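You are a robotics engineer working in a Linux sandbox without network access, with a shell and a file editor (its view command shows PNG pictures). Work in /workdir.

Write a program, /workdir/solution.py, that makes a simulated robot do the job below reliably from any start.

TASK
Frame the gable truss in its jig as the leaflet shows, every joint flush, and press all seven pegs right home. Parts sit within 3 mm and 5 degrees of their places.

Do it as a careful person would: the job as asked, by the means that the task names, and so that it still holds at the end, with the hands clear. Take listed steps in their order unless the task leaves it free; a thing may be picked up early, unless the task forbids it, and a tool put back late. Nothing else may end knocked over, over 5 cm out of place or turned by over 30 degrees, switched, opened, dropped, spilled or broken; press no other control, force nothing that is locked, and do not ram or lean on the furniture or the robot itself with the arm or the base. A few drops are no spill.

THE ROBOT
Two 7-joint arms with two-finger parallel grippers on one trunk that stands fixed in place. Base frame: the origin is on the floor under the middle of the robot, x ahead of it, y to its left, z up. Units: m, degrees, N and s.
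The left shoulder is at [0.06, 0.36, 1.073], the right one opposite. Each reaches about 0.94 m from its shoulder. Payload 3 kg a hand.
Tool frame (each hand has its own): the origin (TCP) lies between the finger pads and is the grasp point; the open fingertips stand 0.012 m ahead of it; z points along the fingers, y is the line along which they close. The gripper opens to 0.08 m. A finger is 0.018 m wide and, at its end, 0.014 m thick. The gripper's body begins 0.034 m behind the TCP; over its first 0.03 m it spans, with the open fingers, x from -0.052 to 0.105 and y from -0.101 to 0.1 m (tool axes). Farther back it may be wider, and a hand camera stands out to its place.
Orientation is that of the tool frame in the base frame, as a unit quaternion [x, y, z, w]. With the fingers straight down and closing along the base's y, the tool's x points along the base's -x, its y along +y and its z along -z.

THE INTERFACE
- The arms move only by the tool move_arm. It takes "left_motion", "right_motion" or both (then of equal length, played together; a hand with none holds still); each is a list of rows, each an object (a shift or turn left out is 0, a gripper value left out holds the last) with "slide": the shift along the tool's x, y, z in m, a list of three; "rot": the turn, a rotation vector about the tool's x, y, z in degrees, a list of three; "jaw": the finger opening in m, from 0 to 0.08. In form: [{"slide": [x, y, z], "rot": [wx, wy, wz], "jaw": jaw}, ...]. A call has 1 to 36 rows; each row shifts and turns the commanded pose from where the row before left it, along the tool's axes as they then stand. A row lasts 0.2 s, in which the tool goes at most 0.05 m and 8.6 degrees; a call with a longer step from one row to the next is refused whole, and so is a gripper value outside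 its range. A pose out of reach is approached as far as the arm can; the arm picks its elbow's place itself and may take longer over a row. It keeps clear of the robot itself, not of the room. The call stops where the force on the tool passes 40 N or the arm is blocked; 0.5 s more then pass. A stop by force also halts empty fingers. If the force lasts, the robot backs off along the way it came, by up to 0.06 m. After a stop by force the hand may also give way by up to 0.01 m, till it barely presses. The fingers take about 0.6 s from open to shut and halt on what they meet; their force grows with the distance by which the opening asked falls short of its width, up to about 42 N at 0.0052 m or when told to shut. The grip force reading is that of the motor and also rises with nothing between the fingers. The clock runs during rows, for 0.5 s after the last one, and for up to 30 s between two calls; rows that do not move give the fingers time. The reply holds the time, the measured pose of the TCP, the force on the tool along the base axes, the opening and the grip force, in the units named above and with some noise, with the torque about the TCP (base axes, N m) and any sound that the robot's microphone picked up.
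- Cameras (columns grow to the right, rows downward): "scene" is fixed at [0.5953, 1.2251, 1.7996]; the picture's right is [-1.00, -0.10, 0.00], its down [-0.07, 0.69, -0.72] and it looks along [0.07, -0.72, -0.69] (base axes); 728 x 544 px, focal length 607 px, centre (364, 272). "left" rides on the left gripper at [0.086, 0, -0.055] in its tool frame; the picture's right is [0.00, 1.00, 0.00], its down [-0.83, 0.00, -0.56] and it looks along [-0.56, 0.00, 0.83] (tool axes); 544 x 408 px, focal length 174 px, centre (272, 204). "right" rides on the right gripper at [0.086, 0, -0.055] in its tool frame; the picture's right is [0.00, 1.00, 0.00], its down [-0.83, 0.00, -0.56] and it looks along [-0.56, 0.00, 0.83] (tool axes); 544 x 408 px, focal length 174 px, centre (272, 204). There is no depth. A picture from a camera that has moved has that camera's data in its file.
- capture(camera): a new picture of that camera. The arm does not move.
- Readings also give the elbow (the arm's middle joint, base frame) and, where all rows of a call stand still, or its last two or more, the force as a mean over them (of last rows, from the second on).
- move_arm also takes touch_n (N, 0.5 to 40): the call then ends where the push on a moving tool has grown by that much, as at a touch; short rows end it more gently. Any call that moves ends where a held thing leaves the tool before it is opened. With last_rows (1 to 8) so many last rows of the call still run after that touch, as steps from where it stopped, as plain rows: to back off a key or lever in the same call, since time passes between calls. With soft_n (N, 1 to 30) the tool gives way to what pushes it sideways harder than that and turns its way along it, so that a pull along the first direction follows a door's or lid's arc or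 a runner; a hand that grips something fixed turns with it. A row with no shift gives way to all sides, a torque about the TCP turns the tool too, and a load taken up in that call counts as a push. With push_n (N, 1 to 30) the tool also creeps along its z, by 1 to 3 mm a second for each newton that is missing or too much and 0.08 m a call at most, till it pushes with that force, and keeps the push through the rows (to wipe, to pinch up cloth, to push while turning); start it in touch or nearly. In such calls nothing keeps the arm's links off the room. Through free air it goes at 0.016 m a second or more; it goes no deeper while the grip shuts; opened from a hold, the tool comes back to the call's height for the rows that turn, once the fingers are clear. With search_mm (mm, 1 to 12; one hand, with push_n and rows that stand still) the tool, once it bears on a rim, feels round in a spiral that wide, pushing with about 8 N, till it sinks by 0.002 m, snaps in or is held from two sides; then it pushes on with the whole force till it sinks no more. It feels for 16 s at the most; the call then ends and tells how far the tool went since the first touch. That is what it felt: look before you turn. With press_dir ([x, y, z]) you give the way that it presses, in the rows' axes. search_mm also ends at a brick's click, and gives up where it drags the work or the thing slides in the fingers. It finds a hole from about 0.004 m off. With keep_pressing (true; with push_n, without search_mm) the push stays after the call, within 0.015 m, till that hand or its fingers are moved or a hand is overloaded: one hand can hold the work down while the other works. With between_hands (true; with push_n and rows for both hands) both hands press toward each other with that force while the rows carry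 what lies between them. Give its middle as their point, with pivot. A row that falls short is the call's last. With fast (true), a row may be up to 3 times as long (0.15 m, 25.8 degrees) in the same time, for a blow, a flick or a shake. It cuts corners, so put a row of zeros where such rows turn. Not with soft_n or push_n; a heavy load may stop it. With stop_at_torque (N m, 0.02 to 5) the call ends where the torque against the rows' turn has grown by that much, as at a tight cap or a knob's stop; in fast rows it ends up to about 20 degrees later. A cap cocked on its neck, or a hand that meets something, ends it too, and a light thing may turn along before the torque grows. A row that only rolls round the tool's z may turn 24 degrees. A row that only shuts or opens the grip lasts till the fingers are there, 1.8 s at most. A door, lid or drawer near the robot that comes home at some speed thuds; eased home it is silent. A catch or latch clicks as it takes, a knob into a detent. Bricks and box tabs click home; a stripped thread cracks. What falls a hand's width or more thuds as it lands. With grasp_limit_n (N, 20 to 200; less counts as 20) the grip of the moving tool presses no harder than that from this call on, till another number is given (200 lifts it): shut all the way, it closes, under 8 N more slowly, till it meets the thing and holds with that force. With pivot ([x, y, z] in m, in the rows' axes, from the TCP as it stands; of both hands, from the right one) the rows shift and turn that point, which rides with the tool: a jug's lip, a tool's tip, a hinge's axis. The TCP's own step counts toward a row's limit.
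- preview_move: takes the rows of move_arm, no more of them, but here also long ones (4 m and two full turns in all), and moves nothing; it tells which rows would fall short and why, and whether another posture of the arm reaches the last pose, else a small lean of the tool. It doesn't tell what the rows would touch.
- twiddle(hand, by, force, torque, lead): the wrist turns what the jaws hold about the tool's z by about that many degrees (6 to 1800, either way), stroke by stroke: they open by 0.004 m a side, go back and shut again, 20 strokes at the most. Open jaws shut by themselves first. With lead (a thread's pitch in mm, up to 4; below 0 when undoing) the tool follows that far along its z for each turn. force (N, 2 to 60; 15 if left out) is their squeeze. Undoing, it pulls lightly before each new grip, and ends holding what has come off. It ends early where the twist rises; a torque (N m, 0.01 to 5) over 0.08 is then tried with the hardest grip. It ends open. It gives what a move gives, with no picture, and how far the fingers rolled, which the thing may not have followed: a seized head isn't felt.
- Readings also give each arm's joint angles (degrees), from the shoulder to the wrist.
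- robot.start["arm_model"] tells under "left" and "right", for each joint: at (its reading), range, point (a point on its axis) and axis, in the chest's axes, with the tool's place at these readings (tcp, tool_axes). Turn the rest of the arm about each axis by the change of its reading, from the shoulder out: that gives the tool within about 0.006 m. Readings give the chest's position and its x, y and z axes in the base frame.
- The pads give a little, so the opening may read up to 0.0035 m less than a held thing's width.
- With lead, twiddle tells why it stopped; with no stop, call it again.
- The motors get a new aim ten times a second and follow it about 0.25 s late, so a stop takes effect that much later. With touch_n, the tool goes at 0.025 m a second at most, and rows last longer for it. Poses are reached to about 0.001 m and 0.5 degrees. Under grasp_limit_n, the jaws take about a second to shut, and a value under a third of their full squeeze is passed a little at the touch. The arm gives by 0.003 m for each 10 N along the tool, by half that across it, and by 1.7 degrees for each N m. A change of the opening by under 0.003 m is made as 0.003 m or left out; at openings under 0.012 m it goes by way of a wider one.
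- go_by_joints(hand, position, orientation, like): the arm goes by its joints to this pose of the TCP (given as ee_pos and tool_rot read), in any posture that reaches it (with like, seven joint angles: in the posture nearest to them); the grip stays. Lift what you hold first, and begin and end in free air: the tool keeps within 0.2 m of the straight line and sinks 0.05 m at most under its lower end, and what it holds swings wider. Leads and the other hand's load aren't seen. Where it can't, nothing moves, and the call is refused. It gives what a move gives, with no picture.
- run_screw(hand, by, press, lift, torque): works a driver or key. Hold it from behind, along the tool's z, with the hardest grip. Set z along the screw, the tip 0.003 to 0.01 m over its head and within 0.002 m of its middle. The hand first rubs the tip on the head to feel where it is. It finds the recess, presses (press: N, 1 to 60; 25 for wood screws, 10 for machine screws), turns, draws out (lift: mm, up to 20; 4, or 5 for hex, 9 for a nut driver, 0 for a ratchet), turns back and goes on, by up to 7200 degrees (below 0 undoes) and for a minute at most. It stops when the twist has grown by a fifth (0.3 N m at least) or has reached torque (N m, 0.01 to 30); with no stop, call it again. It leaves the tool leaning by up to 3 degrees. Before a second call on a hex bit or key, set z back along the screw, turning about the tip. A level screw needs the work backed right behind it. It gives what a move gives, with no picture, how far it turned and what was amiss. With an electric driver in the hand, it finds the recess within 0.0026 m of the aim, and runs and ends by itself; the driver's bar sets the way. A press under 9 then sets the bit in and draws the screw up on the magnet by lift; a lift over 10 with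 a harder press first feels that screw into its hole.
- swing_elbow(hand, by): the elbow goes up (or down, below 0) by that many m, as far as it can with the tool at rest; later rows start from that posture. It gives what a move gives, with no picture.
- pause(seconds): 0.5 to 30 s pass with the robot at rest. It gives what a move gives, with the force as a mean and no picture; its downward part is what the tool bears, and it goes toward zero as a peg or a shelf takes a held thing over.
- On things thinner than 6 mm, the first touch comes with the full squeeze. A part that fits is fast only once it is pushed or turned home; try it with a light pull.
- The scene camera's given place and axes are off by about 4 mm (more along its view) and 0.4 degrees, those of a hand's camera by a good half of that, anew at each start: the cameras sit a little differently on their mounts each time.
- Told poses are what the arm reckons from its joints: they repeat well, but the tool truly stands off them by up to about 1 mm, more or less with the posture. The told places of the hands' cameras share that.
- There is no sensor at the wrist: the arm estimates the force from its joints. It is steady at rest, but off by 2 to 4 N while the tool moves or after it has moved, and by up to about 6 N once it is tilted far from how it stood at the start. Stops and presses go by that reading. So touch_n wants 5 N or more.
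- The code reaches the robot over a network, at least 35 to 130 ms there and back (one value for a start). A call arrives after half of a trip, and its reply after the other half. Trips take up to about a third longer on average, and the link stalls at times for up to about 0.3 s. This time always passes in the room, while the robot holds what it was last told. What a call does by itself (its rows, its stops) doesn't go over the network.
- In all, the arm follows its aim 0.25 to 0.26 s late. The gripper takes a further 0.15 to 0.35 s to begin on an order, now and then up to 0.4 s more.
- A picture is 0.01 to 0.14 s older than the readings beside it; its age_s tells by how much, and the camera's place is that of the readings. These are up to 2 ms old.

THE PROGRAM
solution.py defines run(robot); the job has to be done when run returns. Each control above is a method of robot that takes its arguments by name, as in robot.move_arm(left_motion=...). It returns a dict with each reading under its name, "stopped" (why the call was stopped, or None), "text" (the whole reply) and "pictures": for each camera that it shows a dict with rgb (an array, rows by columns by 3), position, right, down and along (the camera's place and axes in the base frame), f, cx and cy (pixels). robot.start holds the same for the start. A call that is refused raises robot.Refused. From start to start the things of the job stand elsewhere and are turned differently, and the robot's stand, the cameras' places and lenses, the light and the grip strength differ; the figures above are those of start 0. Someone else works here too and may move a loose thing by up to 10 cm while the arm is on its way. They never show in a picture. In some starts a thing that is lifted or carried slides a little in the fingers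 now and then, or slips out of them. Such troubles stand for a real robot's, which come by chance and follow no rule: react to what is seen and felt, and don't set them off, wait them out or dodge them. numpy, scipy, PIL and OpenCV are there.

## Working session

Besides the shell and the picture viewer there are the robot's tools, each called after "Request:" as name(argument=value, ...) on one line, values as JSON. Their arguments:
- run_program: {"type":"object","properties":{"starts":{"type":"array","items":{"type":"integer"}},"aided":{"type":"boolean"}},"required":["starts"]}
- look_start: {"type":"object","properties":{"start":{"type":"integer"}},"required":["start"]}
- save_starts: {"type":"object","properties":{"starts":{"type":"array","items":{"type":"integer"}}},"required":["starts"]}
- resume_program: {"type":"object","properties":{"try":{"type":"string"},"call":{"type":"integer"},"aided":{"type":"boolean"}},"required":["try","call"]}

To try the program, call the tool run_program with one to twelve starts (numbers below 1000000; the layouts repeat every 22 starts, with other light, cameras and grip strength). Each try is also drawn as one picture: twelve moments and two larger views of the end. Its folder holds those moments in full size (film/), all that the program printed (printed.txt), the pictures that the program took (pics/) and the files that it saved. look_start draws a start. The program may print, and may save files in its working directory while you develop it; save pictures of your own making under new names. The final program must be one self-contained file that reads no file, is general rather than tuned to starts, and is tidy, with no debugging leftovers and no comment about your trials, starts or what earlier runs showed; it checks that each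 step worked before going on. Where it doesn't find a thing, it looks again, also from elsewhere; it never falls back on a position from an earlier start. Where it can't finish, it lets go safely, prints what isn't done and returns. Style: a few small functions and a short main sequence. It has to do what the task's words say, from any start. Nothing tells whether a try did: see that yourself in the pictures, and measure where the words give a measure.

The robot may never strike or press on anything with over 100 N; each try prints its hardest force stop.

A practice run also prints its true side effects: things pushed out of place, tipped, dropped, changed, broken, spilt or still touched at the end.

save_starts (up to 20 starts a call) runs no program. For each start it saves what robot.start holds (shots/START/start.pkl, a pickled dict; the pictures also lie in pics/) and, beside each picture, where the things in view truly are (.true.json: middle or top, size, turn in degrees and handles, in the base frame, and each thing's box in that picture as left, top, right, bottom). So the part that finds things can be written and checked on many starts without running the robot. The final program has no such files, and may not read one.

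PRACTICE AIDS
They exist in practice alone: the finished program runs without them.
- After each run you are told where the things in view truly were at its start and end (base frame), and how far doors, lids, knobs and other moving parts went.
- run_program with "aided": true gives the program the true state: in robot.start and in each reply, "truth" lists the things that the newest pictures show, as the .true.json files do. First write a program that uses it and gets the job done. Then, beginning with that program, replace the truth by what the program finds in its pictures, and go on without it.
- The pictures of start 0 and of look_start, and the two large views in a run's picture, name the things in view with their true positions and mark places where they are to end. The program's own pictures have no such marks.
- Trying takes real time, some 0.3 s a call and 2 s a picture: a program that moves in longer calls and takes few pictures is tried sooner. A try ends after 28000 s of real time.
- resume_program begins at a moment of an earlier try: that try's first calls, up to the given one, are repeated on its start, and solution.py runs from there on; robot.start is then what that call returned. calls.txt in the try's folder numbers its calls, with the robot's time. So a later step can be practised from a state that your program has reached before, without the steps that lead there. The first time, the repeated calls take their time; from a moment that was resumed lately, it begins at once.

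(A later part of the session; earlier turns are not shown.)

```bash
cd /workdir; ls; ls runs; ls runs/008_start19; cat runs/008_start19/printed.txt; cat runs/008_start19/log.txt | cut -c1-200
```

```text
dev
pics
runs
shots
solution.py
start0
002_start1
004_start0
005_start12
006_start19
007_start19
008_start19
calls.txt
film
film.png
fits.pkl
log.txt
pics
printed.txt
solution.py
solution.py:632: RuntimeWarning: overflow encountered in scalar negative
  for timber in sorted(TIMBERS, key=lambda t: -t.cells.sum()):
Not done: the left strut is not in sight
real s 273
1 l travel [-162.5  390.9  240.7] w80.1 F [-1.9, -1.9, -2.2]    
2 r travel [   0.  -499.8  199.5] w80.1 F [-1.3, 0.1, -0.5]    
4 r travel [  40.2 -159.9  199.3] w80.1 F [-1.6, -1.8, 0.4]    
   fit#1 calibrate Jig [5] 0.98 d [ 3.9  0.5 -5.3] [ 0.03  0.07 -0.13] 
6 r travel [  40.  -159.9  109.8] w80.1 F [-1.9, 0.9, 0.1]    
   fit#2 calibrate Jig [7] 0.91 d [-1.9  3.3  0.2] [-0.01  0.   -0.18] 
8 r travel [  40.1 -160.1  109.9] w80.1 F [-0.6, 1.0, -0.8]    
   fit#3 calibrate Jig [9] 0.95 d [ 3.1 -3.3 -0. ] [ 0.06  0.02 -0.22] 
10 r travel [  40.  -159.4  109.8] w80.1 F [-1.4, 0.2, -0.1]    
   fit#4 calibrate Jig [11] 1.00 d [-2.9 -3.6 -0.4] [-0.05 -0.11 -0.25] 
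12 r travel [-163.8 -691.   243.4] w80.1 F [-1.8, 0.4, 0.2]    
13 l travel [  0.4 500.  199.5] w80.1 F [-2.3, -1.9, -1.7]    
15 l travel [ 39.9 159.7 200. ] w80.1 F [-1.0, -0.4, -1.4]    
   fit#6 calibrate Jig [16] 0.98 d [ 0.1 -0.5 -0.8] [ 0.22 -0.07 -0.01] 
17 l travel [ 40.2 160.8 109.6] w80.1 F [-1.5, 0.9, -1.9]    
   fit#7 calibrate Jig [18] 0.99 d [-0.1  0.2  0.1] [ 0.26 -0.09 -0.01] 
19 l travel [ 40.4 161.  109.8] w80.1 F [-0.4, 0.6, -1.1]    
   fit#8 calibrate Jig [20] 0.95 d [ 0.1 -0.5  0.1] [ 0.19 -0.14  0.01] 
21 l travel [ 40.2 161.1 110. ] w80.1 F [-1.8, -1.4, -0.9]    
   fit#9 calibrate Jig [22] 0.98 d [-0.4  0.   0.3] [ 0.09 -0.08 -0.02] 
   fit#10 overview Jig [23] 0.50 d [9.9 3.1 2.4] [-0.05 -0.25  0.03] 
>> find_timber ('tie beam', [3, 5, 14, 16, 23], 0.92, '[-150.1   27.6    4.8] [ 0.12  0.3  -0.23]')
>> find_timber ('king post', [3, 5, 14, 16, 23], 0.12, '[  62.5 -435.5   18.4] [  -0.57    0.15 -172.17]')
>> find_timber ('right rafter', [3, 5, 14, 16, 23], 0.0, False)
>> find_timber ('left rafter', [3, 5, 14, 16, 23], 0.0, False)
>> find_timber ('right strut', [3, 5, 14, 16, 23], 0.92, '[-159.5 -490.1   14.6] [ -0.07   0.17 -23.23]')
>> find_timber ('left strut', [3, 5, 14, 16, 23], 0.99, '[-163.9  492.6   15.3] [ 0.09  0.11 33.72]')
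>> plan_carry ('tie beam', 'left', '[0. 0. 0.] [-180.    0.    0.]', '[0. 0. 0.] [0. 0. 0.]', True)
24 l travel [-149.7   28.6   94.9] w54.1 F [-2.5, -2.2, -1.8]    
25 l travel [-149.8   28.9   64.7] w54.1 F [-1.0, 1.3, -1.4]    
   fit#12 sight tie beam [26] 1.00 d [-0.2 -0.2 -1.8] [-0.15 -0.42 -0.02] at [-149.9   27.4  -13.1] [ 0.54  0.15 -0.25]
27 l grasp_timber [-149.8   28.2   41.2] w54.1 F [-0.7, -1.1, -1.9]    
28 l grasp_timber [-149.4   28.3    2.8] w54.1 F [-2.6, 0.7, -1.3] {'touch_n': 10}   
   fit#14 sight tie beam [29] 0.98 d [-0.3  0.4  0.6] [-0.07  0.36 -0.05] at [-150.3   27.1  -12.5] [ 0.18  0.08 -0.3 ]
30 l grasp_timber [-150.2   29.4    3.6] w38.0 F [-2.4, -0.9, -1.5]    
31 l lower_timber [-150.2   30.6   23.7] w38.0 F [-0.7, -0.6, -5.8]    
32 l travel [-150.    32.2   81.4] w38.0 F [0.0, -2.6, -7.6]    
33 l travel [ 0.2  1.3 81.8] w38.0 F [-0.7, 1.9, -5.2]    
34 l travel [ 0.1  1.1 67.3] w38.0 F [-1.0, 0.9, -5.5]    
   fit#16 sight tie beam [35] 0.97 d [-1.7  0.2  0.2] [0.13 0.71 0.01] at [-0.2 -0.6 51.5] [-0.7   0.26  0.12]
36 l lower_timber [ 0.8  2.6 58.3] w38.0 F [-1.1, -0.2, -3.5]    
   fit#18 sight tie beam [37] 0.95 d [-0.3  0.1  0.2] [ 0.1  -0.02 -0.03] at [ 0.1  0.6 42.7] [-0.03  0.03  0.17]
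38 l lower_timber [ 0.7  2.3 58.5] w38.0 F [-1.0, -0.1, -3.5]    
39 l lower_timber [ 1.1  2.7 38.2] w38.0 F [-1.3, -1.4, -3.2] {'touch_n': 8}   
   fit#20 sight tie beam [40] 0.94 d [ 0.2  0.  -0.3] [0.1  0.01 0.02] at [ 0.6  1.2 22.2] [-0.04  0.13  0.18]
41 l lower_timber [ 0.9  2.8 37. ] w38.0 F [-1.0, -0.6, -4.5]    
42 l lower_timber [ 1.   1.9 19.5] w38.0 F [-2.8, -1.8, 0.2] {'touch_n': 8}   
43 l lower_timber [ 0.4  2.1 15.2] w38.0 F [-0.4, -0.7, -4.2] {'push_n': 25}  stopped in row 3 (left hand): the force on the tool passed its limit at 92 N (the readings are from after the stop); the c
44 l lower_timber [ 0.9  2.  15.1] w38.2 F [-12.0, 6.2, 20.0] {'push_n': 25}   ['stops so far: 1, the hardest at 92 N']
45 l place_timber [ 0.9  2.1 15.3] w43.9 F [-1.6, -0.8, -1.1]    ['stops so far: 1, the hardest at 92 N']
46 l place_timber [ 1.4  1.  82.7] w43.9 F [-0.2, -2.1, -4.0]  LAG [  0.5  -1.1 -12.6] [7.0, 32.7, 13.1, 111.2, -12.8, 37.4, -61.7]  ['stops so far: 1, the hardest at 92 N']
   fit#22 sight tie beam [47] 0.99 d [  0.1  -0.1 -21.9] [-0.31  0.08 -0.19] at [0.7 1.3 0.3] [-0.12 -0.18 -0.  ]
>> place_timber ('tie beam', array([1.5, 1.1]))
48 l travel [ 1.8  0.4 82.7] w43.9 F [-0.9, -1.1, -3.8]  LAG [  0.4  -0.7 -12.3] [7.1, 32.8, 13.1, 111.0, -12.8, 37.4, -61.7]  ['stops so far: 1, the hardest at 92 N']
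49 l travel [-160.8  390.1  230.8] w80.1 F [-1.2, -1.3, -4.1]  LAG [  1.4  -1.6 -10.3] [-13.7, -8.1, -9.2, 142.2, -2.3, 45.9, 2.0]  ['stops so far: 1, the hardest at 92 N']
50 r travel [  -0.3 -499.4  199.7] w80.1 F [-1.3, -0.7, -0.4]    ['stops so far: 1, the hardest at 92 N']
52 r travel [  -1.3 -199.5  199.8] w80.1 F [-0.9, -1.0, 0.4]    ['stops so far: 1, the hardest at 92 N']
54 r travel [-163.4 -691.   242.7] w80.1 F [-1.3, 0.5, 0.0]    ['stops so far: 1, the hardest at 92 N']
55 l travel [  0.6 199.  188.4] w80.1 F [-1.1, 0.5, -0.8]  LAG [  0.6  -1.  -11.6] [-0.9, 20.0, 2.4, 110.0, -1.3, 60.0, 1.2]  ['stops so far: 1, the hardest at 92 N']
57 l travel [  0.8 499.8 189.9] w80.1 F [-0.5, -2.6, -3.0]  LAG [  0.8  -0.2 -10.1] [-18.6, 31.8, -9.2, 91.4, 4.9, 67.6, -3.0]  ['stops so far: 1, the hardest at 92 N']
>> find_timber ('king post', [51, 53, 56, 58], 0.22, '[  83.2 -444.6   16.5] [ 0.11 -0.11  3.03]')
>> find_timber ('king post', [51, 53, 56, 58], 0.11, '[ 38.3 457.4  33.2] [  0.71  -0.51 173.71]')
59 l travel [ 62.6 552.2 189.6] w80.1 F [-3.0, 1.0, -3.5]  LAG [  1.   -1.  -10.4] [-22.5, 49.3, -8.9, 61.6, 6.4, 79.6, -2.8]  ['stops so far: 1, the hardest at 92 N']
61 l travel [101.  345.1 188.6] w80.1 F [-1.4, -1.1, -2.7]  LAG [  1.   -1.2 -11.4] [-8.3, 40.6, -3.8, 76.6, 1.9, 72.8, -1.5]  ['stops so far: 1, the hardest at 92 N']
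62 l travel [131.5 345.2 188.5] w80.1 F [-0.1, 0.8, -3.6]  LAG [  1.1  -1.1 -11.5] [-8.4, 48.1, -3.5, 63.7, 2.1, 78.3, -1.0]  ['stops so far: 1, the hardest at 92 N']
64 l travel [100.6 344.4 176.9] w80.1 F [-0.2, -1.8, -3.2]  LAG [  0.7  -1.3 -11. ] [-8.2, 41.2, -3.7, 77.2, 2.0, 71.5, -1.4]  ['stops so far: 1, the hardest at 92 N']
65 l travel [112.4   9.8 188.4] w80.1 F [-0.3, 1.8, -1.8]  LAG [  0.9  -1.3 -11.6] [12.9, 48.0, 5.3, 63.9, -4.4, 78.9, 1.9]  ['stops so far: 1, the hardest at 92 N']
67 l travel [-161.4  390.9  231. ] w80.1 F [-0.9, -0.5, -1.7]  LAG [  0.8  -0.8 -10.1] [-10.8, -8.0, -12.2, 141.9, -2.8, 46.2, 2.2]  ['stops so far: 1, the hardest at 92 N']
68 r travel [  99.  -353.2  199.9] w80.1 F [-1.9, 0.1, 0.6]    ['stops so far: 1, the hardest at 92 N']
69 r travel [ 129.  -353.7  199.8] w80.1 F [-1.1, 0.8, -1.5]    ['stops so far: 1, the hardest at 92 N']
71 r travel [  99.2 -353.7  199.5] w80.1 F [-0.9, 0.6, 0.4]    ['stops so far: 1, the hardest at 92 N']
72 r travel [  99.4 -597.5  199.6] w80.1 F [-1.6, -0.7, 0.0]    ['stops so far: 1, the hardest at 92 N']
73 r travel [ 129.5 -596.6  199.4] w80.1 F [-1.1, -1.4, 0.6]    ['stops so far: 1, the hardest at 92 N']
>> find_timber ('king post', [60, 63, 66, 70, 74], 0.18, '[170.6 462.2  15.4] [-0.02 -0.03 -2.89]')
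>> find_timber ('king post', [60, 63, 66, 70, 74], 0.97, '[ 66.2 588.7  15.2] [  0.13   0.08 169.18]')
>> plan_carry ('king post', 'left', '[0. 0. 0.] [-180.    0.    0.]', '[0. 0. 0.] [0. 0. 0.]', True)
75 r travel [-164.2 -691.   242.4] w80.1 F [0.9, -0.4, -0.2]    ['stops so far: 1, the hardest at 92 N']
76 l travel [ 67.2 587.3  84.9] w80.1 F [-1.2, -2.1, -2.4]  LAG [  1.   -1.4 -10.1] [-25.1, 53.5, -7.2, 71.7, 7.0, 55.4, -44.2]  ['stops so far: 1, the hardest at 92 N']
77 l travel [ 67.1 587.6  85. ] w73.1 F [-1.3, -1.5, -1.9]  LAG [  0.9  -1.1 -10. ] [-25.1, 53.5, -7.2, 71.7, 7.0, 55.4, -44.2]  ['stops so far: 1, the hardest at 92 N']
78 l travel [ 66.8 588.1  64.6] w73.1 F [0.2, 0.1, -3.2]  LAG [  0.6  -0.6 -10.7] [-25.3, 55.5, -7.0, 71.0, 7.1, 54.0, -44.3]  ['stops so far: 1, the hardest at 92 N']
   fit#32 look Jig [79] 0.00 d [0. 0. 0.] [0. 0. 0.] 
   fit#33 sight king post [79] 0.99 d [-0.8  0.  -1. ] [ 0.2  -0.   -0.16] at [-29.  588.6 -13.7] [  0.16   0.37 169.02]
80 l grasp_timber [ 67.6 587.7  30.9] w73.1 F [-0.3, -1.3, -1.5]  LAG [  0.6  -0.9 -10.4] [-25.5, 59.4, -6.7, 69.3, 7.2, 51.9, -44.2]  ['stops so far: 1, the hardest at 92 N']
81 l grasp_timber [ 67.7 587.7   3.7] w73.1 F [0.3, -0.8, -1.0] {'touch_n': 10} LAG [  0.8  -0.9 -10.6] [-25.8, 62.7, -6.4, 67.5, 7.3, 50.4, -44.2]  ['stops so far: 1, the hardest at 92 N']
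   fit#34 look Jig [82] 0.00 d [0. 0. 0.] [0. 0. 0.] 
   fit#35 sight king post [82] 0.60 d [ 0.2 -0.1 -0.3] [-0.13 -0.06  0.07] at [-29.2 588.8 -14.1] [  0.24   0.17 169.09]
83 l grasp_timber [ 67.6 588.    3.6] w56.9 F [-0.7, -2.3, 2.5]  LAG [  0.8  -0.8 -10.6] [-25.8, 62.6, -6.4, 67.6, 7.3, 50.2, -44.2]  ['stops so far: 1, the hardest at 92 N']
84 l lower_timber [ 68.1 587.5  12.7] w56.9 F [-0.7, -0.3, -6.2]  LAG [  0.4  -0.5 -10.9] [-25.6, 61.5, -6.5, 68.1, 7.2, 50.9, -44.0]  ['stops so far: 1, the hardest at 92 N']
85 l travel [ 68.9 586.3  83.2] w56.9 F [-2.9, -1.5, -4.3]  LAG [  0.9  -1.2 -10.8] [-25.2, 53.9, -6.8, 71.1, 6.6, 55.5, -43.7]  ['stops so far: 1, the hardest at 92 N']
86 l travel [ 69.  586.3  83.1] w56.9 F [-3.0, -1.5, -4.2]  LAG [  1.   -1.2 -10.9] [-25.2, 53.9, -6.8, 71.2, 6.6, 55.5, -43.7]  ['stops so far: 1, the hardest at 92 N']
87 l travel [96.4 -1.1 81.5] w56.9 F [-2.6, -2.2, -3.3]  LAG [  0.4  -1.  -12.5] [-5.0, 50.4, 28.4, 84.9, -28.2, 52.0, -147.5]  ['stops so far: 1, the hardest at 92 N']
88 l travel [96.4 -0.7 67.4] w56.9 F [-0.1, -1.4, -4.7]  LAG [  0.4  -0.7 -12.6] [-4.6, 51.8, 27.9, 84.6, -28.7, 50.9, -147.2]  ['stops so far: 1, the hardest at 92 N']
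   fit#37 sight king post [89] 0.33 d [ 1.8 -0.1 10.3] [-0.23 -0.18 -0.02] at [ 2.1 -0.8 49.7] [-0.19 -0.09  0.1 ]
90 l place_timber [97.2 -1.6 67.3] w62.9 F [-1.0, -2.1, -3.5]  LAG [  0.4  -0.7 -12.5] [-4.6, 51.8, 27.9, 84.5, -28.7, 50.9, -147.2]  ['stops so far: 1, the hardest at 92 N']
91 l place_timber [ 97.5  -3.2 135.6] w62.9 F [-0.1, 0.7, -4.1]  LAG [  0.4  -1.6 -11.7] [-6.1, 45.6, 30.4, 85.0, -26.1, 56.6, -148.4]  ['stops so far: 1, the hardest at 92 N']
92 l travel [ 46.7 -61.6 187.9] w80.1 F [-0.9, 0.0, -3.2]  LAG [  0.3  -0.9 -12.1] [19.1, 38.2, 5.8, 80.9, -4.3, 71.1, 1.9]  ['stops so far: 1, the hardest at 92 N']
94 l travel [ 47.4  57.9 188.3] w80.1 F [-1.0, -0.4, -2.2]  LAG [  1.   -1.3 -11.7] [11.6, 31.0, 2.4, 92.6, -1.7, 66.6, 0.9]  ['stops so far: 1, the hardest at 92 N']
>> find_timber ('king post', [93, 95], 0.33, '[138.2  -6.9  19.5] [-0.03  0.17 -2.05]')
>> find_timber ('king post', [93, 95], 0.75, '[98.6 -5.2 35.3] [-0.25  1.91 -1.88]')
>> plan_carry ('king post', 'left', '[0. 0. 0.] [  0. 180.   0.]', '[0. 0. 0.] [0. 0. 0.]', True)
96 l travel [99.7 -6.3 82.7] w73.1 F [-2.1, -0.2, -2.2]  LAG [  1.1  -1.1 -12.5] [17.7, 47.5, -0.4, 82.2, 1.2, 52.4, 14.6]  ['stops so far: 1, the hardest at 92 N']
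   fit#41 sight king post [97] 0.92 d [0.2 1.2 3.7] [-2.71  2.48 -0.3 ] at [ 3.  -4.  10.9] [-2.93  4.43 -2.14]
98 l grasp_timber [99.4 -4.4 54.1] w73.1 F [-2.2, 0.3, -2.3]  LAG [  0.4  -0.4 -11.8] [15.7, 51.3, 1.3, 79.7, 3.3, 52.7, 12.3]  ['stops so far: 1, the hardest at 92 N']
99 l grasp_timber [99.3 -4.5 26.6] w73.1 F [-1.2, -0.3, -1.7] {'touch_n': 10} LAG [  0.3  -0.5 -12.3] [15.7, 54.3, 1.3, 78.7, 3.3, 50.7, 12.1]  ['stops so far: 1, the hardest at 92 N']
   fit#43 sight king post [100] 0.95 d [ 0.6  0.  -0.4] [-0.33  0.27  0.06] at [ 3.5 -4.  10.5] [-3.25  4.71 -2.08]
101 l grasp_timber [99.5 -4.  26.8] w56.9 F [-1.3, -0.3, -1.6]  LAG [  0.3  -0.4 -12.2] [15.7, 54.3, 1.4, 78.8, 3.3, 50.6, 12.1]  ['stops so far: 1, the hardest at 92 N']
102 l lower_timber [99.8 -4.8 34.1] w56.9 F [-3.0, 0.5, -4.7]  LAG [  0.3  -0.8 -12.7] [15.7, 53.6, 1.4, 78.9, 3.3, 51.2, 12.2]  ['stops so far: 1, the hardest at 92 N']
103 l travel [100.2  -6.   82.1] w56.9 F [-0.8, -0.5, -4.3]  LAG [  0.5  -1.1 -11.9] [15.8, 48.6, 1.4, 80.1, 3.2, 54.9, 12.6]  ['stops so far: 1, the hardest at 92 N']
104 l travel [96.5 -1.3 82. ] w56.9 F [-2.1, -1.3, -5.2]  LAG [  0.5  -1.3 -12. ] [18.3, 45.9, -1.2, 85.9, 0.9, 48.4, 17.1]  ['stops so far: 1, the hardest at 92 N']
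105 l travel [96.9 -1.2 68. ] w56.9 F [-3.9, 1.0, -3.2]  LAG [  0.9  -1.2 -12. ] [18.2, 47.4, -1.1, 85.5, 0.9, 47.3, 17.0]  ['stops so far: 1, the hardest at 92 N']
   fit#45 sight king post [106] 0.92 d [-1.1 -0.7 11.7] [-0.53 -0.13  0.13] at [-0.2 -2.  51.7] [-0.37 -0.01  0.26]
107 l lower_timber [97.6 -0.6 47.1] w56.9 F [-1.4, -0.4, -3.8]  LAG [  0.6  -1.  -12.3] [18.4, 49.9, -1.3, 84.4, 0.6, 46.2, 17.2]  ['stops so far: 1, the hardest at 92 N']
   fit#47 sight king post [108] 0.94 d [-0.  -0.1 -0. ] [-0.07 -0.15 -0.08] at [ 0.6 -1.1 30.7] [0.01 0.07 0.18]
109 l lower_timber [97.6 -0.5 35.4] w56.9 F [-1.2, -0.9, -3.9]  LAG [  0.6  -1.  -11.6] [18.4, 51.1, -1.3, 84.0, 0.6, 45.3, 17.2]  ['stops so far: 1, the hardest at 92 N']
110 l lower_timber [97.4 -0.3 27.1] w56.9 F [-2.8, 0.8, -3.2] {'touch_n': 8} LAG [  0.4  -0.8 -12.2] [18.2, 52.2, -1.2, 83.4, 0.6, 45.2, 17.0]  ['stops so far: 1, the hardest at 92 N']
   fit#49 sight king post [111] 0.98 d [ 0.4  0.2 -0.1] [0.41 1.86 0.13] at [ 0.8 -0.7 10.7] [0.42 2.04 0.09]
112 l lower_timber [97.1 -0.  26.6] w56.9 F [-1.0, -1.5, -2.9]  LAG [  0.1  -0.6 -11.7] [18.5, 51.4, -1.5, 85.5, 0.4, 42.0, 17.3]  ['stops so far: 1, the hardest at 92 N']
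113 l lower_timber [97.9 -0.2 15.6] w56.9 F [-0.5, -0.4, -3.4] {'touch_n': 8}  stopped in row 7 (left hand): the force on the tool changed by as much as was asked; the commanded pose now lies on the r
114 l lower_timber [98.4 -0.4 15.3] w56.9 F [-11.8, 3.3, 22.7] {'push_n': 25}   ['stops so far: 1, the hardest at 92 N']
115 l place_timber [98.8 -0.2 15.4] w62.9 F [-1.4, 0.4, -3.3]    ['stops so far: 1, the hardest at 92 N']
116 l place_timber [98.5  0.2 79.7] w62.9 F [-2.5, -0.5, -3.5]  LAG [ -0.3   0.4 -15.7] [18.3, 45.7, -1.3, 87.0, 0.4, 46.2, 17.1]  ['stops so far: 1, the hardest at 92 N']
   fit#51 sight king post [117] 0.94 d [  0.7  -0.3 -10.9] [-0.38 -1.96 -0.1 ] at [ 1.2 -0.9 -0.2] [ 0.04  0.09 -0.01]
>> place_timber ('king post', array([1.5, 0.4]))
>> plan_carry ('left strut', 'left', '[0. 0. 0.] [ -0. 180.  -0.]', '[0. 0. 0.] [0. 0. 0.]', True)
118 l travel [98.3  0.  79.5] w62.9 F [-0.7, -0.2, -3.4]  LAG [  0.    0.1 -15.5] [18.1, 45.9, -1.1, 86.5, 0.6, 46.8, 16.9]  ['stops so far: 1, the hardest at 92 N']
119 l travel [-163.5  493.3   80.7] w62.9 F [1.2, -3.0, -1.7]  LAG [  0.4   0.7 -14.3] [-6.1, 20.2, -25.7, 135.3, 18.4, 27.9, 39.6]  ['stops so far: 1, the hardest at 92 N']
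120 l travel [-163.5  493.4   80.7] w48.1 F [1.4, -2.8, -4.1]  LAG [  0.4   0.8 -14.3] [-6.0, 20.2, -25.8, 135.3, 18.4, 28.0, 40.1]  ['stops so far: 1, the hardest at 92 N']
121 l travel [-164.3  492.8   61.2] w48.1 F [-0.1, 0.4, -2.7]  LAG [ -0.4   0.2 -14.1] [-7.5, 23.1, -23.8, 134.9, 21.1, 25.7, 38.2]  ['stops so far: 1, the hardest at 92 N']
   fit#52 look Jig [122] 0.00 d [0. 0. 0.] [0. 0. 0.] 
   fit#53 sight left strut [122] 1.00 d [ 1.1 -0.3 -0.4] [-0.13  0.46 -0.1 ] at [-253.6  428.7  -13.1] [-0.39  0.15 33.62]
123 l grasp_timber [-163.4  494.1   27.7] w48.1 F [-0.7, 0.8, -1.8]  LAG [  0.1   0.4 -14.2] [-10.5, 28.3, -20.1, 133.1, 25.0, 22.4, 35.2]  ['stops so far: 1, the hardest at 92 N']
124 l grasp_timber [-163.9  494.4    1.5] w48.1 F [0.2, -0.5, -1.0] {'touch_n': 10} LAG [ -0.3   0.7 -13.4] [-12.9, 32.3, -17.2, 131.7, 27.6, 19.6, 33.1]  ['stops so far: 1, the hardest at 92 N']
   fit#54 look Jig [125] 0.00 d [0. 0. 0.] [0. 0. 0.] 
   fit#55 sight left strut [125] 0.93 d [-0.  -0.  -0.1] [-0.02 -0.18  0.09] at [-253.5  428.7  -13.2] [-0.23  0.06 33.7 ]
126 l grasp_timber [-163.4  494.7    1.2] w32.0 F [-2.2, -0.6, -0.6]   stopped in row 1 (left hand): the force on the tool passed its limit at 40 N (the readings are from after the stop); the commande
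127 l lower_timber [-163.5  494.8   20.4] w32.0 F [-0.8, -2.0, -3.7]    ['stops so far: 2, the hardest at 92 N']
128 l travel [-163.8  494.7   93.4] w32.0 F [-0.2, -1.6, -4.0]    ['stops so far: 2, the hardest at 92 N']
129 l travel [89.1 65.6 94.8] w32.0 F [-2.8, 0.7, -3.8]    ['stops so far: 2, the hardest at 92 N']
130 l travel [89.2 65.2 81.4] w32.0 F [-2.7, -0.1, -4.5]    ['stops so far: 2, the hardest at 92 N']
   fit#57 sight left strut [131] 0.89 d [-1.1 -0.3 -8.4] [-0.08 -5.25  0.18] at [-1.2 -0.8 45. ] [ 4.18 -3.46  0.41]
132 l lower_timber [90.3 67.1 80.9] w32.0 F [-1.7, -0.2, -2.0]    ['stops so far: 2, the hardest at 92 N']
   fit#59 sight left strut [133] 0.98 d [ 0.6 -0.2  0.2] [ 0.03 -1.23 -0.16] at [ 0.1  0.8 44.4] [ 0.76 -1.01 -0.2 ]
134 l lower_timber [90.  66.9 80.9] w32.0 F [-1.4, -0.4, -1.2]    ['stops so far: 2, the hardest at 92 N']
135 l lower_timber [90.  66.8 60.5] w32.0 F [-0.6, 0.2, -1.5] {'touch_n': 8}   ['stops so far: 2, the hardest at 92 N']
   fit#61 sight left strut [136] 0.98 d [-0.5  0.1 -0.2] [ 0.07 -1.28  0.02] at [-1.   0.  23.7] [ 0.96 -1.   -0.18]
137 l lower_timber [90.7 66.8 59. ] w32.0 F [-1.4, 1.9, -2.3]    ['stops so far: 2, the hardest at 92 N']
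138 l lower_timber [90.8 66.9 41.5] w32.0 F [0.8, 1.4, 2.6] {'touch_n': 8} LAG [-0.1 -0.1  3.1] [15.0, 48.1, -5.2, 88.1, 14.7, 48.2, 54.6]  ['stops so far: 2, the hardest at 92 N']
139 l lower_timber [91.8 67.  15.4] w32.0 F [-1.3, -1.4, 6.3] {'push_n': 25}   ['stops so far: 2, the hardest at 92 N']
140 l lower_timber [91.8 67.  15.3] w32.0 F [-11.6, 0.2, 25.2] {'push_n': 25}   ['stops so far: 2, the hardest at 92 N']
141 l place_timber [92.8 67.7 15.1] w38.0 F [-0.9, -0.5, -2.4]    ['stops so far: 2, the hardest at 92 N']
142 l place_timber [91.6 67.7 80. ] w38.0 F [-0.7, 0.6, -3.5]  LAG [ -1.2   0.  -15.1] [15.4, 44.0, -5.8, 89.1, 14.0, 51.1, 55.3]  ['stops so far: 2, the hardest at 92 N']
   fit#63 sight left strut [143] 0.00 d [-0.   1.9 -0.3] [-0.02  0.02  0.14] at [-2.5  1.2 23.4] [ 0.93 -1.01 -0.04]
144 l travel [90.5 68.4 80.3] w38.0 F [-0.7, 0.6, -2.1]  LAG [ -1.1   0.6 -14.7] [15.4, 43.8, -5.8, 89.5, 14.0, 50.9, 55.3]  ['stops so far: 2, the hardest at 92 N']
145 l travel [ 37.8   5.3 185.4] w80.1 F [-1.6, 1.4, -2.6]  LAG [ -1.3   0.4 -14.6] [14.4, 32.3, 4.7, 91.1, -2.7, 66.8, 1.3]  ['stops so far: 2, the hardest at 92 N']
147 l travel [ 38.2 126.1 185.4] w80.1 F [-1.3, -1.3, -3.8]  LAG [ -0.9   1.1 -14.6] [7.3, 27.4, 0.7, 98.8, -0.5, 63.8, -0.4]  ['stops so far: 2, the hardest at 92 N']
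>> find_timber ('left strut', [146, 148], 0.24, '[290.2 447.7  16.3] [ -0.04   0.05 168.07]')
>> find_timber ('left strut', [146, 148], 0.0, False)
149 l travel [-161.5  393.6  226.5] w80.1 F [-0.8, -0.4, -3.8]  LAG [  0.6   1.9 -14.7] [-9.0, -7.6, -14.4, 142.2, -2.4, 45.2, 1.2]  ['stops so far: 2, the hardest at 92 N']
150 r travel [  -0.3 -499.3  199.8] w80.1 F [-0.3, -1.4, -0.5]    ['stops so far: 2, the hardest at 92 N']
152 r travel [  -1.  -199.2  199.7] w80.1 F [-2.6, -0.1, -0.8]    ['stops so far: 2, the hardest at 92 N']
154 r travel [-164.  -691.   242.3] w80.1 F [-1.0, -1.3, 0.6]    ['stops so far: 2, the hardest at 92 N']
155 l travel [ -0.7 200.5 185. ] w80.1 F [-1.5, -1.7, -2.3]  LAG [ -0.7   0.5 -15. ] [3.1, 20.5, -2.2, 109.8, 0.7, 60.1, -0.7]  ['stops so far: 2, the hardest at 92 N']
157 l travel [  0.4 500.8 184.6] w80.1 F [-0.9, -2.0, -2.0]  LAG [  0.4   0.8 -15.4] [-15.6, 32.3, -13.0, 91.7, 7.2, 67.0, -4.8]  ['stops so far: 2, the hardest at 92 N']
>> find_timber ('left strut', [151, 153, 156, 158], 0.71, '[100.4  62.7  16.5] [ 0.03 -0.02  0.06]')
>> find_timber ('left strut', [151, 153, 156, 158], 0.31, '[  -6.3 -440.7   31.2] [  0.23   0.11 128.17]')
>> plan_carry ('left strut', 'left', '[0. 0. 0.] [ -0. 180.  -0.]', '[0. 0. 0.] [0. 0. 0.]', True)
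159 l travel [99.5 63.  80.2] w48.1 F [-3.2, 0.0, -2.6]  LAG [ -0.9   0.3 -14.8] [19.5, 44.1, -8.8, 90.2, 8.6, 46.4, 60.0]  ['stops so far: 2, the hardest at 92 N']
160 l travel [99.4 63.5 62.1] w48.1 F [0.5, 0.7, -2.7]  LAG [ -1.1   0.8 -14.4] [19.2, 46.0, -8.5, 89.8, 8.8, 44.9, 59.8]  ['stops so far: 2, the hardest at 92 N']
   fit#71 sight left strut [161] 0.99 d [-0.8  9.  10.2] [0.16 0.11 0.04] at [ 2.8  2.5 -1.3] [0.04 0.17 0.1 ]
162 l grasp_timber [91.2 68.  38.8] w48.1 F [-3.4, -0.6, -1.0]  LAG [ -1.6   0.6 -14.8] [19.1, 47.3, -8.3, 91.4, 9.3, 42.3, 59.8]  ['stops so far: 2, the hardest at 92 N']
163 l grasp_timber [91.5 67.6 14.5] w47.6 F [-2.9, -0.6, 2.3] {'touch_n': 10} LAG [ -1.3   0.1 -12.1] [18.8, 50.1, -7.9, 90.4, 9.7, 40.2, 59.5]  ['stops so far: 2, the hardest at 92 N']
   fit#73 sight left strut [164] 0.96 d [ 0.1 -0.3  0.9] [-0.07  0.08  0.03] at [ 3.1  2.4 -0.5] [-0.06  0.17  0.13]
165 l grasp_timber [92.  67.6 14.6] w32.0 F [-1.5, -1.6, 2.2]  LAG [ -0.8   0.3 -12. ] [19.0, 50.2, -8.1, 90.4, 9.5, 40.1, 59.8]  ['stops so far: 2, the hardest at 92 N']
166 l lower_timber [90.7 67.7 20.1] w32.0 F [-1.2, -0.7, -1.5]  LAG [ -1.3   0.2 -14.5] [18.9, 49.2, -8.0, 91.2, 9.5, 40.2, 59.4]  ['stops so far: 2, the hardest at 92 N']
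167 l travel [89.3 68.1 79.3] w32.0 F [-2.7, -0.7, -5.1]  LAG [ -1.3   0.4 -14.7] [19.6, 42.4, -8.9, 93.5, 8.6, 44.7, 59.8]  ['stops so far: 2, the hardest at 92 N']
168 l travel [88.5 65.7 79.2] w32.0 F [-1.3, -0.2, -2.9]  LAG [ -1.5   0.7 -14.8] [19.8, 42.4, -8.9, 93.6, 8.6, 44.6, 60.1]  ['stops so far: 2, the hardest at 92 N']
169 l travel [88.9 65.7 64.9] w32.0 F [-1.8, -1.4, -1.4]  LAG [ -1.1   0.7 -15.1] [19.7, 43.9, -8.7, 93.2, 8.8, 43.5, 59.9]  ['stops so far: 2, the hardest at 92 N']
   fit#75 sight left strut [170] 0.00 d [-23.4  -0.2  11.8] [-0.11  2.96  0.53] at [-15.1 -18.1  48.7] [-2.49  1.45  0.33]
171 l place_timber [88.9 65.8 65.3] w38.0 F [-1.6, -1.0, -1.3]  LAG [ -1.    0.7 -14.6] [19.7, 43.9, -8.7, 93.2, 8.8, 43.5, 59.9]  ['stops so far: 2, the hardest at 92 N']
172 l place_timber [ 87.4  66.9 130.7] w38.0 F [0.4, 0.1, -2.6]  LAG [ -1.5   1.1 -14.6] [20.3, 37.1, -9.6, 94.2, 7.7, 49.2, 60.5]  ['stops so far: 2, the hardest at 92 N']
173 l travel [ 37.4   6.6 185.9] w80.1 F [-0.9, -0.1, -3.9]  LAG [ -1.5   1.  -14.1] [14.9, 32.2, 3.9, 91.1, -2.1, 66.9, 1.0]  ['stops so far: 2, the hardest at 92 N']
175 l travel [ 38.1 126.8 185.2] w80.1 F [-1.0, -1.4, -3.8]  LAG [ -0.8   1.2 -14.8] [7.7, 27.4, -0.1, 98.9, 0.1, 63.8, -0.7]  ['stops so far: 2, the hardest at 92 N']
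>> find_timber ('left strut', [174, 176], 0.24, '[266.6 468.3  15.9] [  0.02  -0.02 -54.58]')
>> find_timber ('left strut', [174, 176], 0.0, False)
177 l travel [-161.5  393.8  226.2] w80.1 F [-0.5, -1.9, -4.6]  LAG [  0.6   2.1 -15. ] [-8.4, -7.4, -15.0, 142.0, -2.8, 45.6, 1.5]  ['stops so far: 2, the hardest at 92 N']
178 r travel [  -0.2 -499.7  199.2] w80.1 F [0.3, -0.1, -0.3]    ['stops so far: 2, the hardest at 92 N']
180 r travel [  -0.4 -199.1  199.6] w80.1 F [-0.4, -0.5, 0.3]    ['stops so far: 2, the hardest at 92 N']
182 r travel [-164.7 -690.8  242.2] w80.1 F [0.4, 0.3, -2.1]    ['stops so far: 2, the hardest at 92 N']
183 l travel [ -0.7 200.6 184.6] w80.1 F [-0.2, 0.4, -1.3]  LAG [ -0.7   0.7 -15.4] [3.6, 20.4, -2.8, 110.0, 0.9, 60.0, -1.2]  ['stops so far: 2, the hardest at 92 N']
185 l travel [  0.8 501.7 184.2] w80.1 F [-0.4, -2.9, -3.1]  LAG [  0.8   1.7 -15.8] [-13.7, 33.0, -15.6, 91.3, 8.9, 67.5, -5.9]  ['stops so far: 2, the hardest at 92 N']
>> find_timber ('left strut', [179, 181, 184, 186], 0.29, '[106.9  74.4  16.1] [-0.    0.    3.44]')
>> find_timber ('left strut', [179, 181, 184, 186], 0.39, '[ 105.  -434.9   29.7] [  0.11   0.13 127.97]')
187 l travel [ 62.7 554.5 183.9] w80.1 F [-0.8, -1.5, -3.2]  LAG [  1.1   1.3 -16.1] [-19.4, 50.3, -14.5, 61.6, 11.0, 79.3, -5.0]  ['stops so far: 2, the hardest at 92 N']
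189 l travel [ 99.9 346.9 184.6] w80.1 F [-2.1, 0.4, -1.4]  LAG [ -0.1   0.6 -15.4] [-4.4, 41.1, -9.4, 76.8, 5.8, 72.7, -4.0]  ['stops so far: 2, the hardest at 92 N']
190 l travel [129.7 346.9 184.5] w80.1 F [-1.3, 1.8, -2.3]  LAG [ -0.6   0.7 -15.5] [-5.3, 48.4, -8.8, 64.2, 6.2, 78.0, -3.3]  ['stops so far: 2, the hardest at 92 N']
192 l travel [ 99.6 347.7 168.8] w80.1 F [0.2, 0.0, -1.7]  LAG [ -0.4   0.3 -15.1] [-4.6, 41.9, -9.2, 77.8, 5.9, 70.9, -4.1]  ['stops so far: 2, the hardest at 92 N']
193 l travel [110.1  11.7 185.6] w80.1 F [-1.6, -0.4, -2.1]  LAG [ -1.5   0.6 -14.4] [15.6, 46.7, 0.7, 66.4, -0.8, 77.0, -0.1]  ['stops so far: 2, the hardest at 92 N']
195 l travel [-162.   393.5  226. ] w80.1 F [-1.1, -1.0, -3.4]  LAG [  0.2   1.8 -15.1] [-5.9, -7.6, -17.7, 142.1, -2.5, 45.4, 1.2]  ['stops so far: 2, the hardest at 92 N']
196 r travel [  98.6 -353.8  200. ] w80.1 F [-1.5, -1.0, 0.4]    ['stops so far: 2, the hardest at 92 N']
197 r travel [ 129.4 -354.2  200.3] w80.1 F [-0.6, 0.1, -0.3]    ['stops so far: 2, the hardest at 92 N']
199 r travel [  98.9 -353.8  200.1] w80.1 F [-0.2, 0.3, -0.6]    ['stops so far: 2, the hardest at 92 N']
200 r travel [  98.8 -597.7  199.6] w80.1 F [-0.4, 0.8, 1.1]    ['stops so far: 2, the hardest at 92 N']
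201 r travel [ 128.6 -596.8  199.6] w80.1 F [-0.6, 0.1, 0.2]    ['stops so far: 2, the hardest at 92 N']
>> find_timber ('left strut', [188, 191, 194, 198, 202], 0.33, '[259.6 447.8  16.4] [ -0.02  -0.02 -49.97]')
>> find_timber ('left strut', [188, 191, 194, 198, 202], 0.32, '[250.2 447.2  24.9] [  0.14  -0.2  -56.77]')
203 r travel [-164.6 -691.1  242.5] w80.1 F [0.4, 0.6, -0.4]    ['stops so far: 2, the hardest at 92 N']
```

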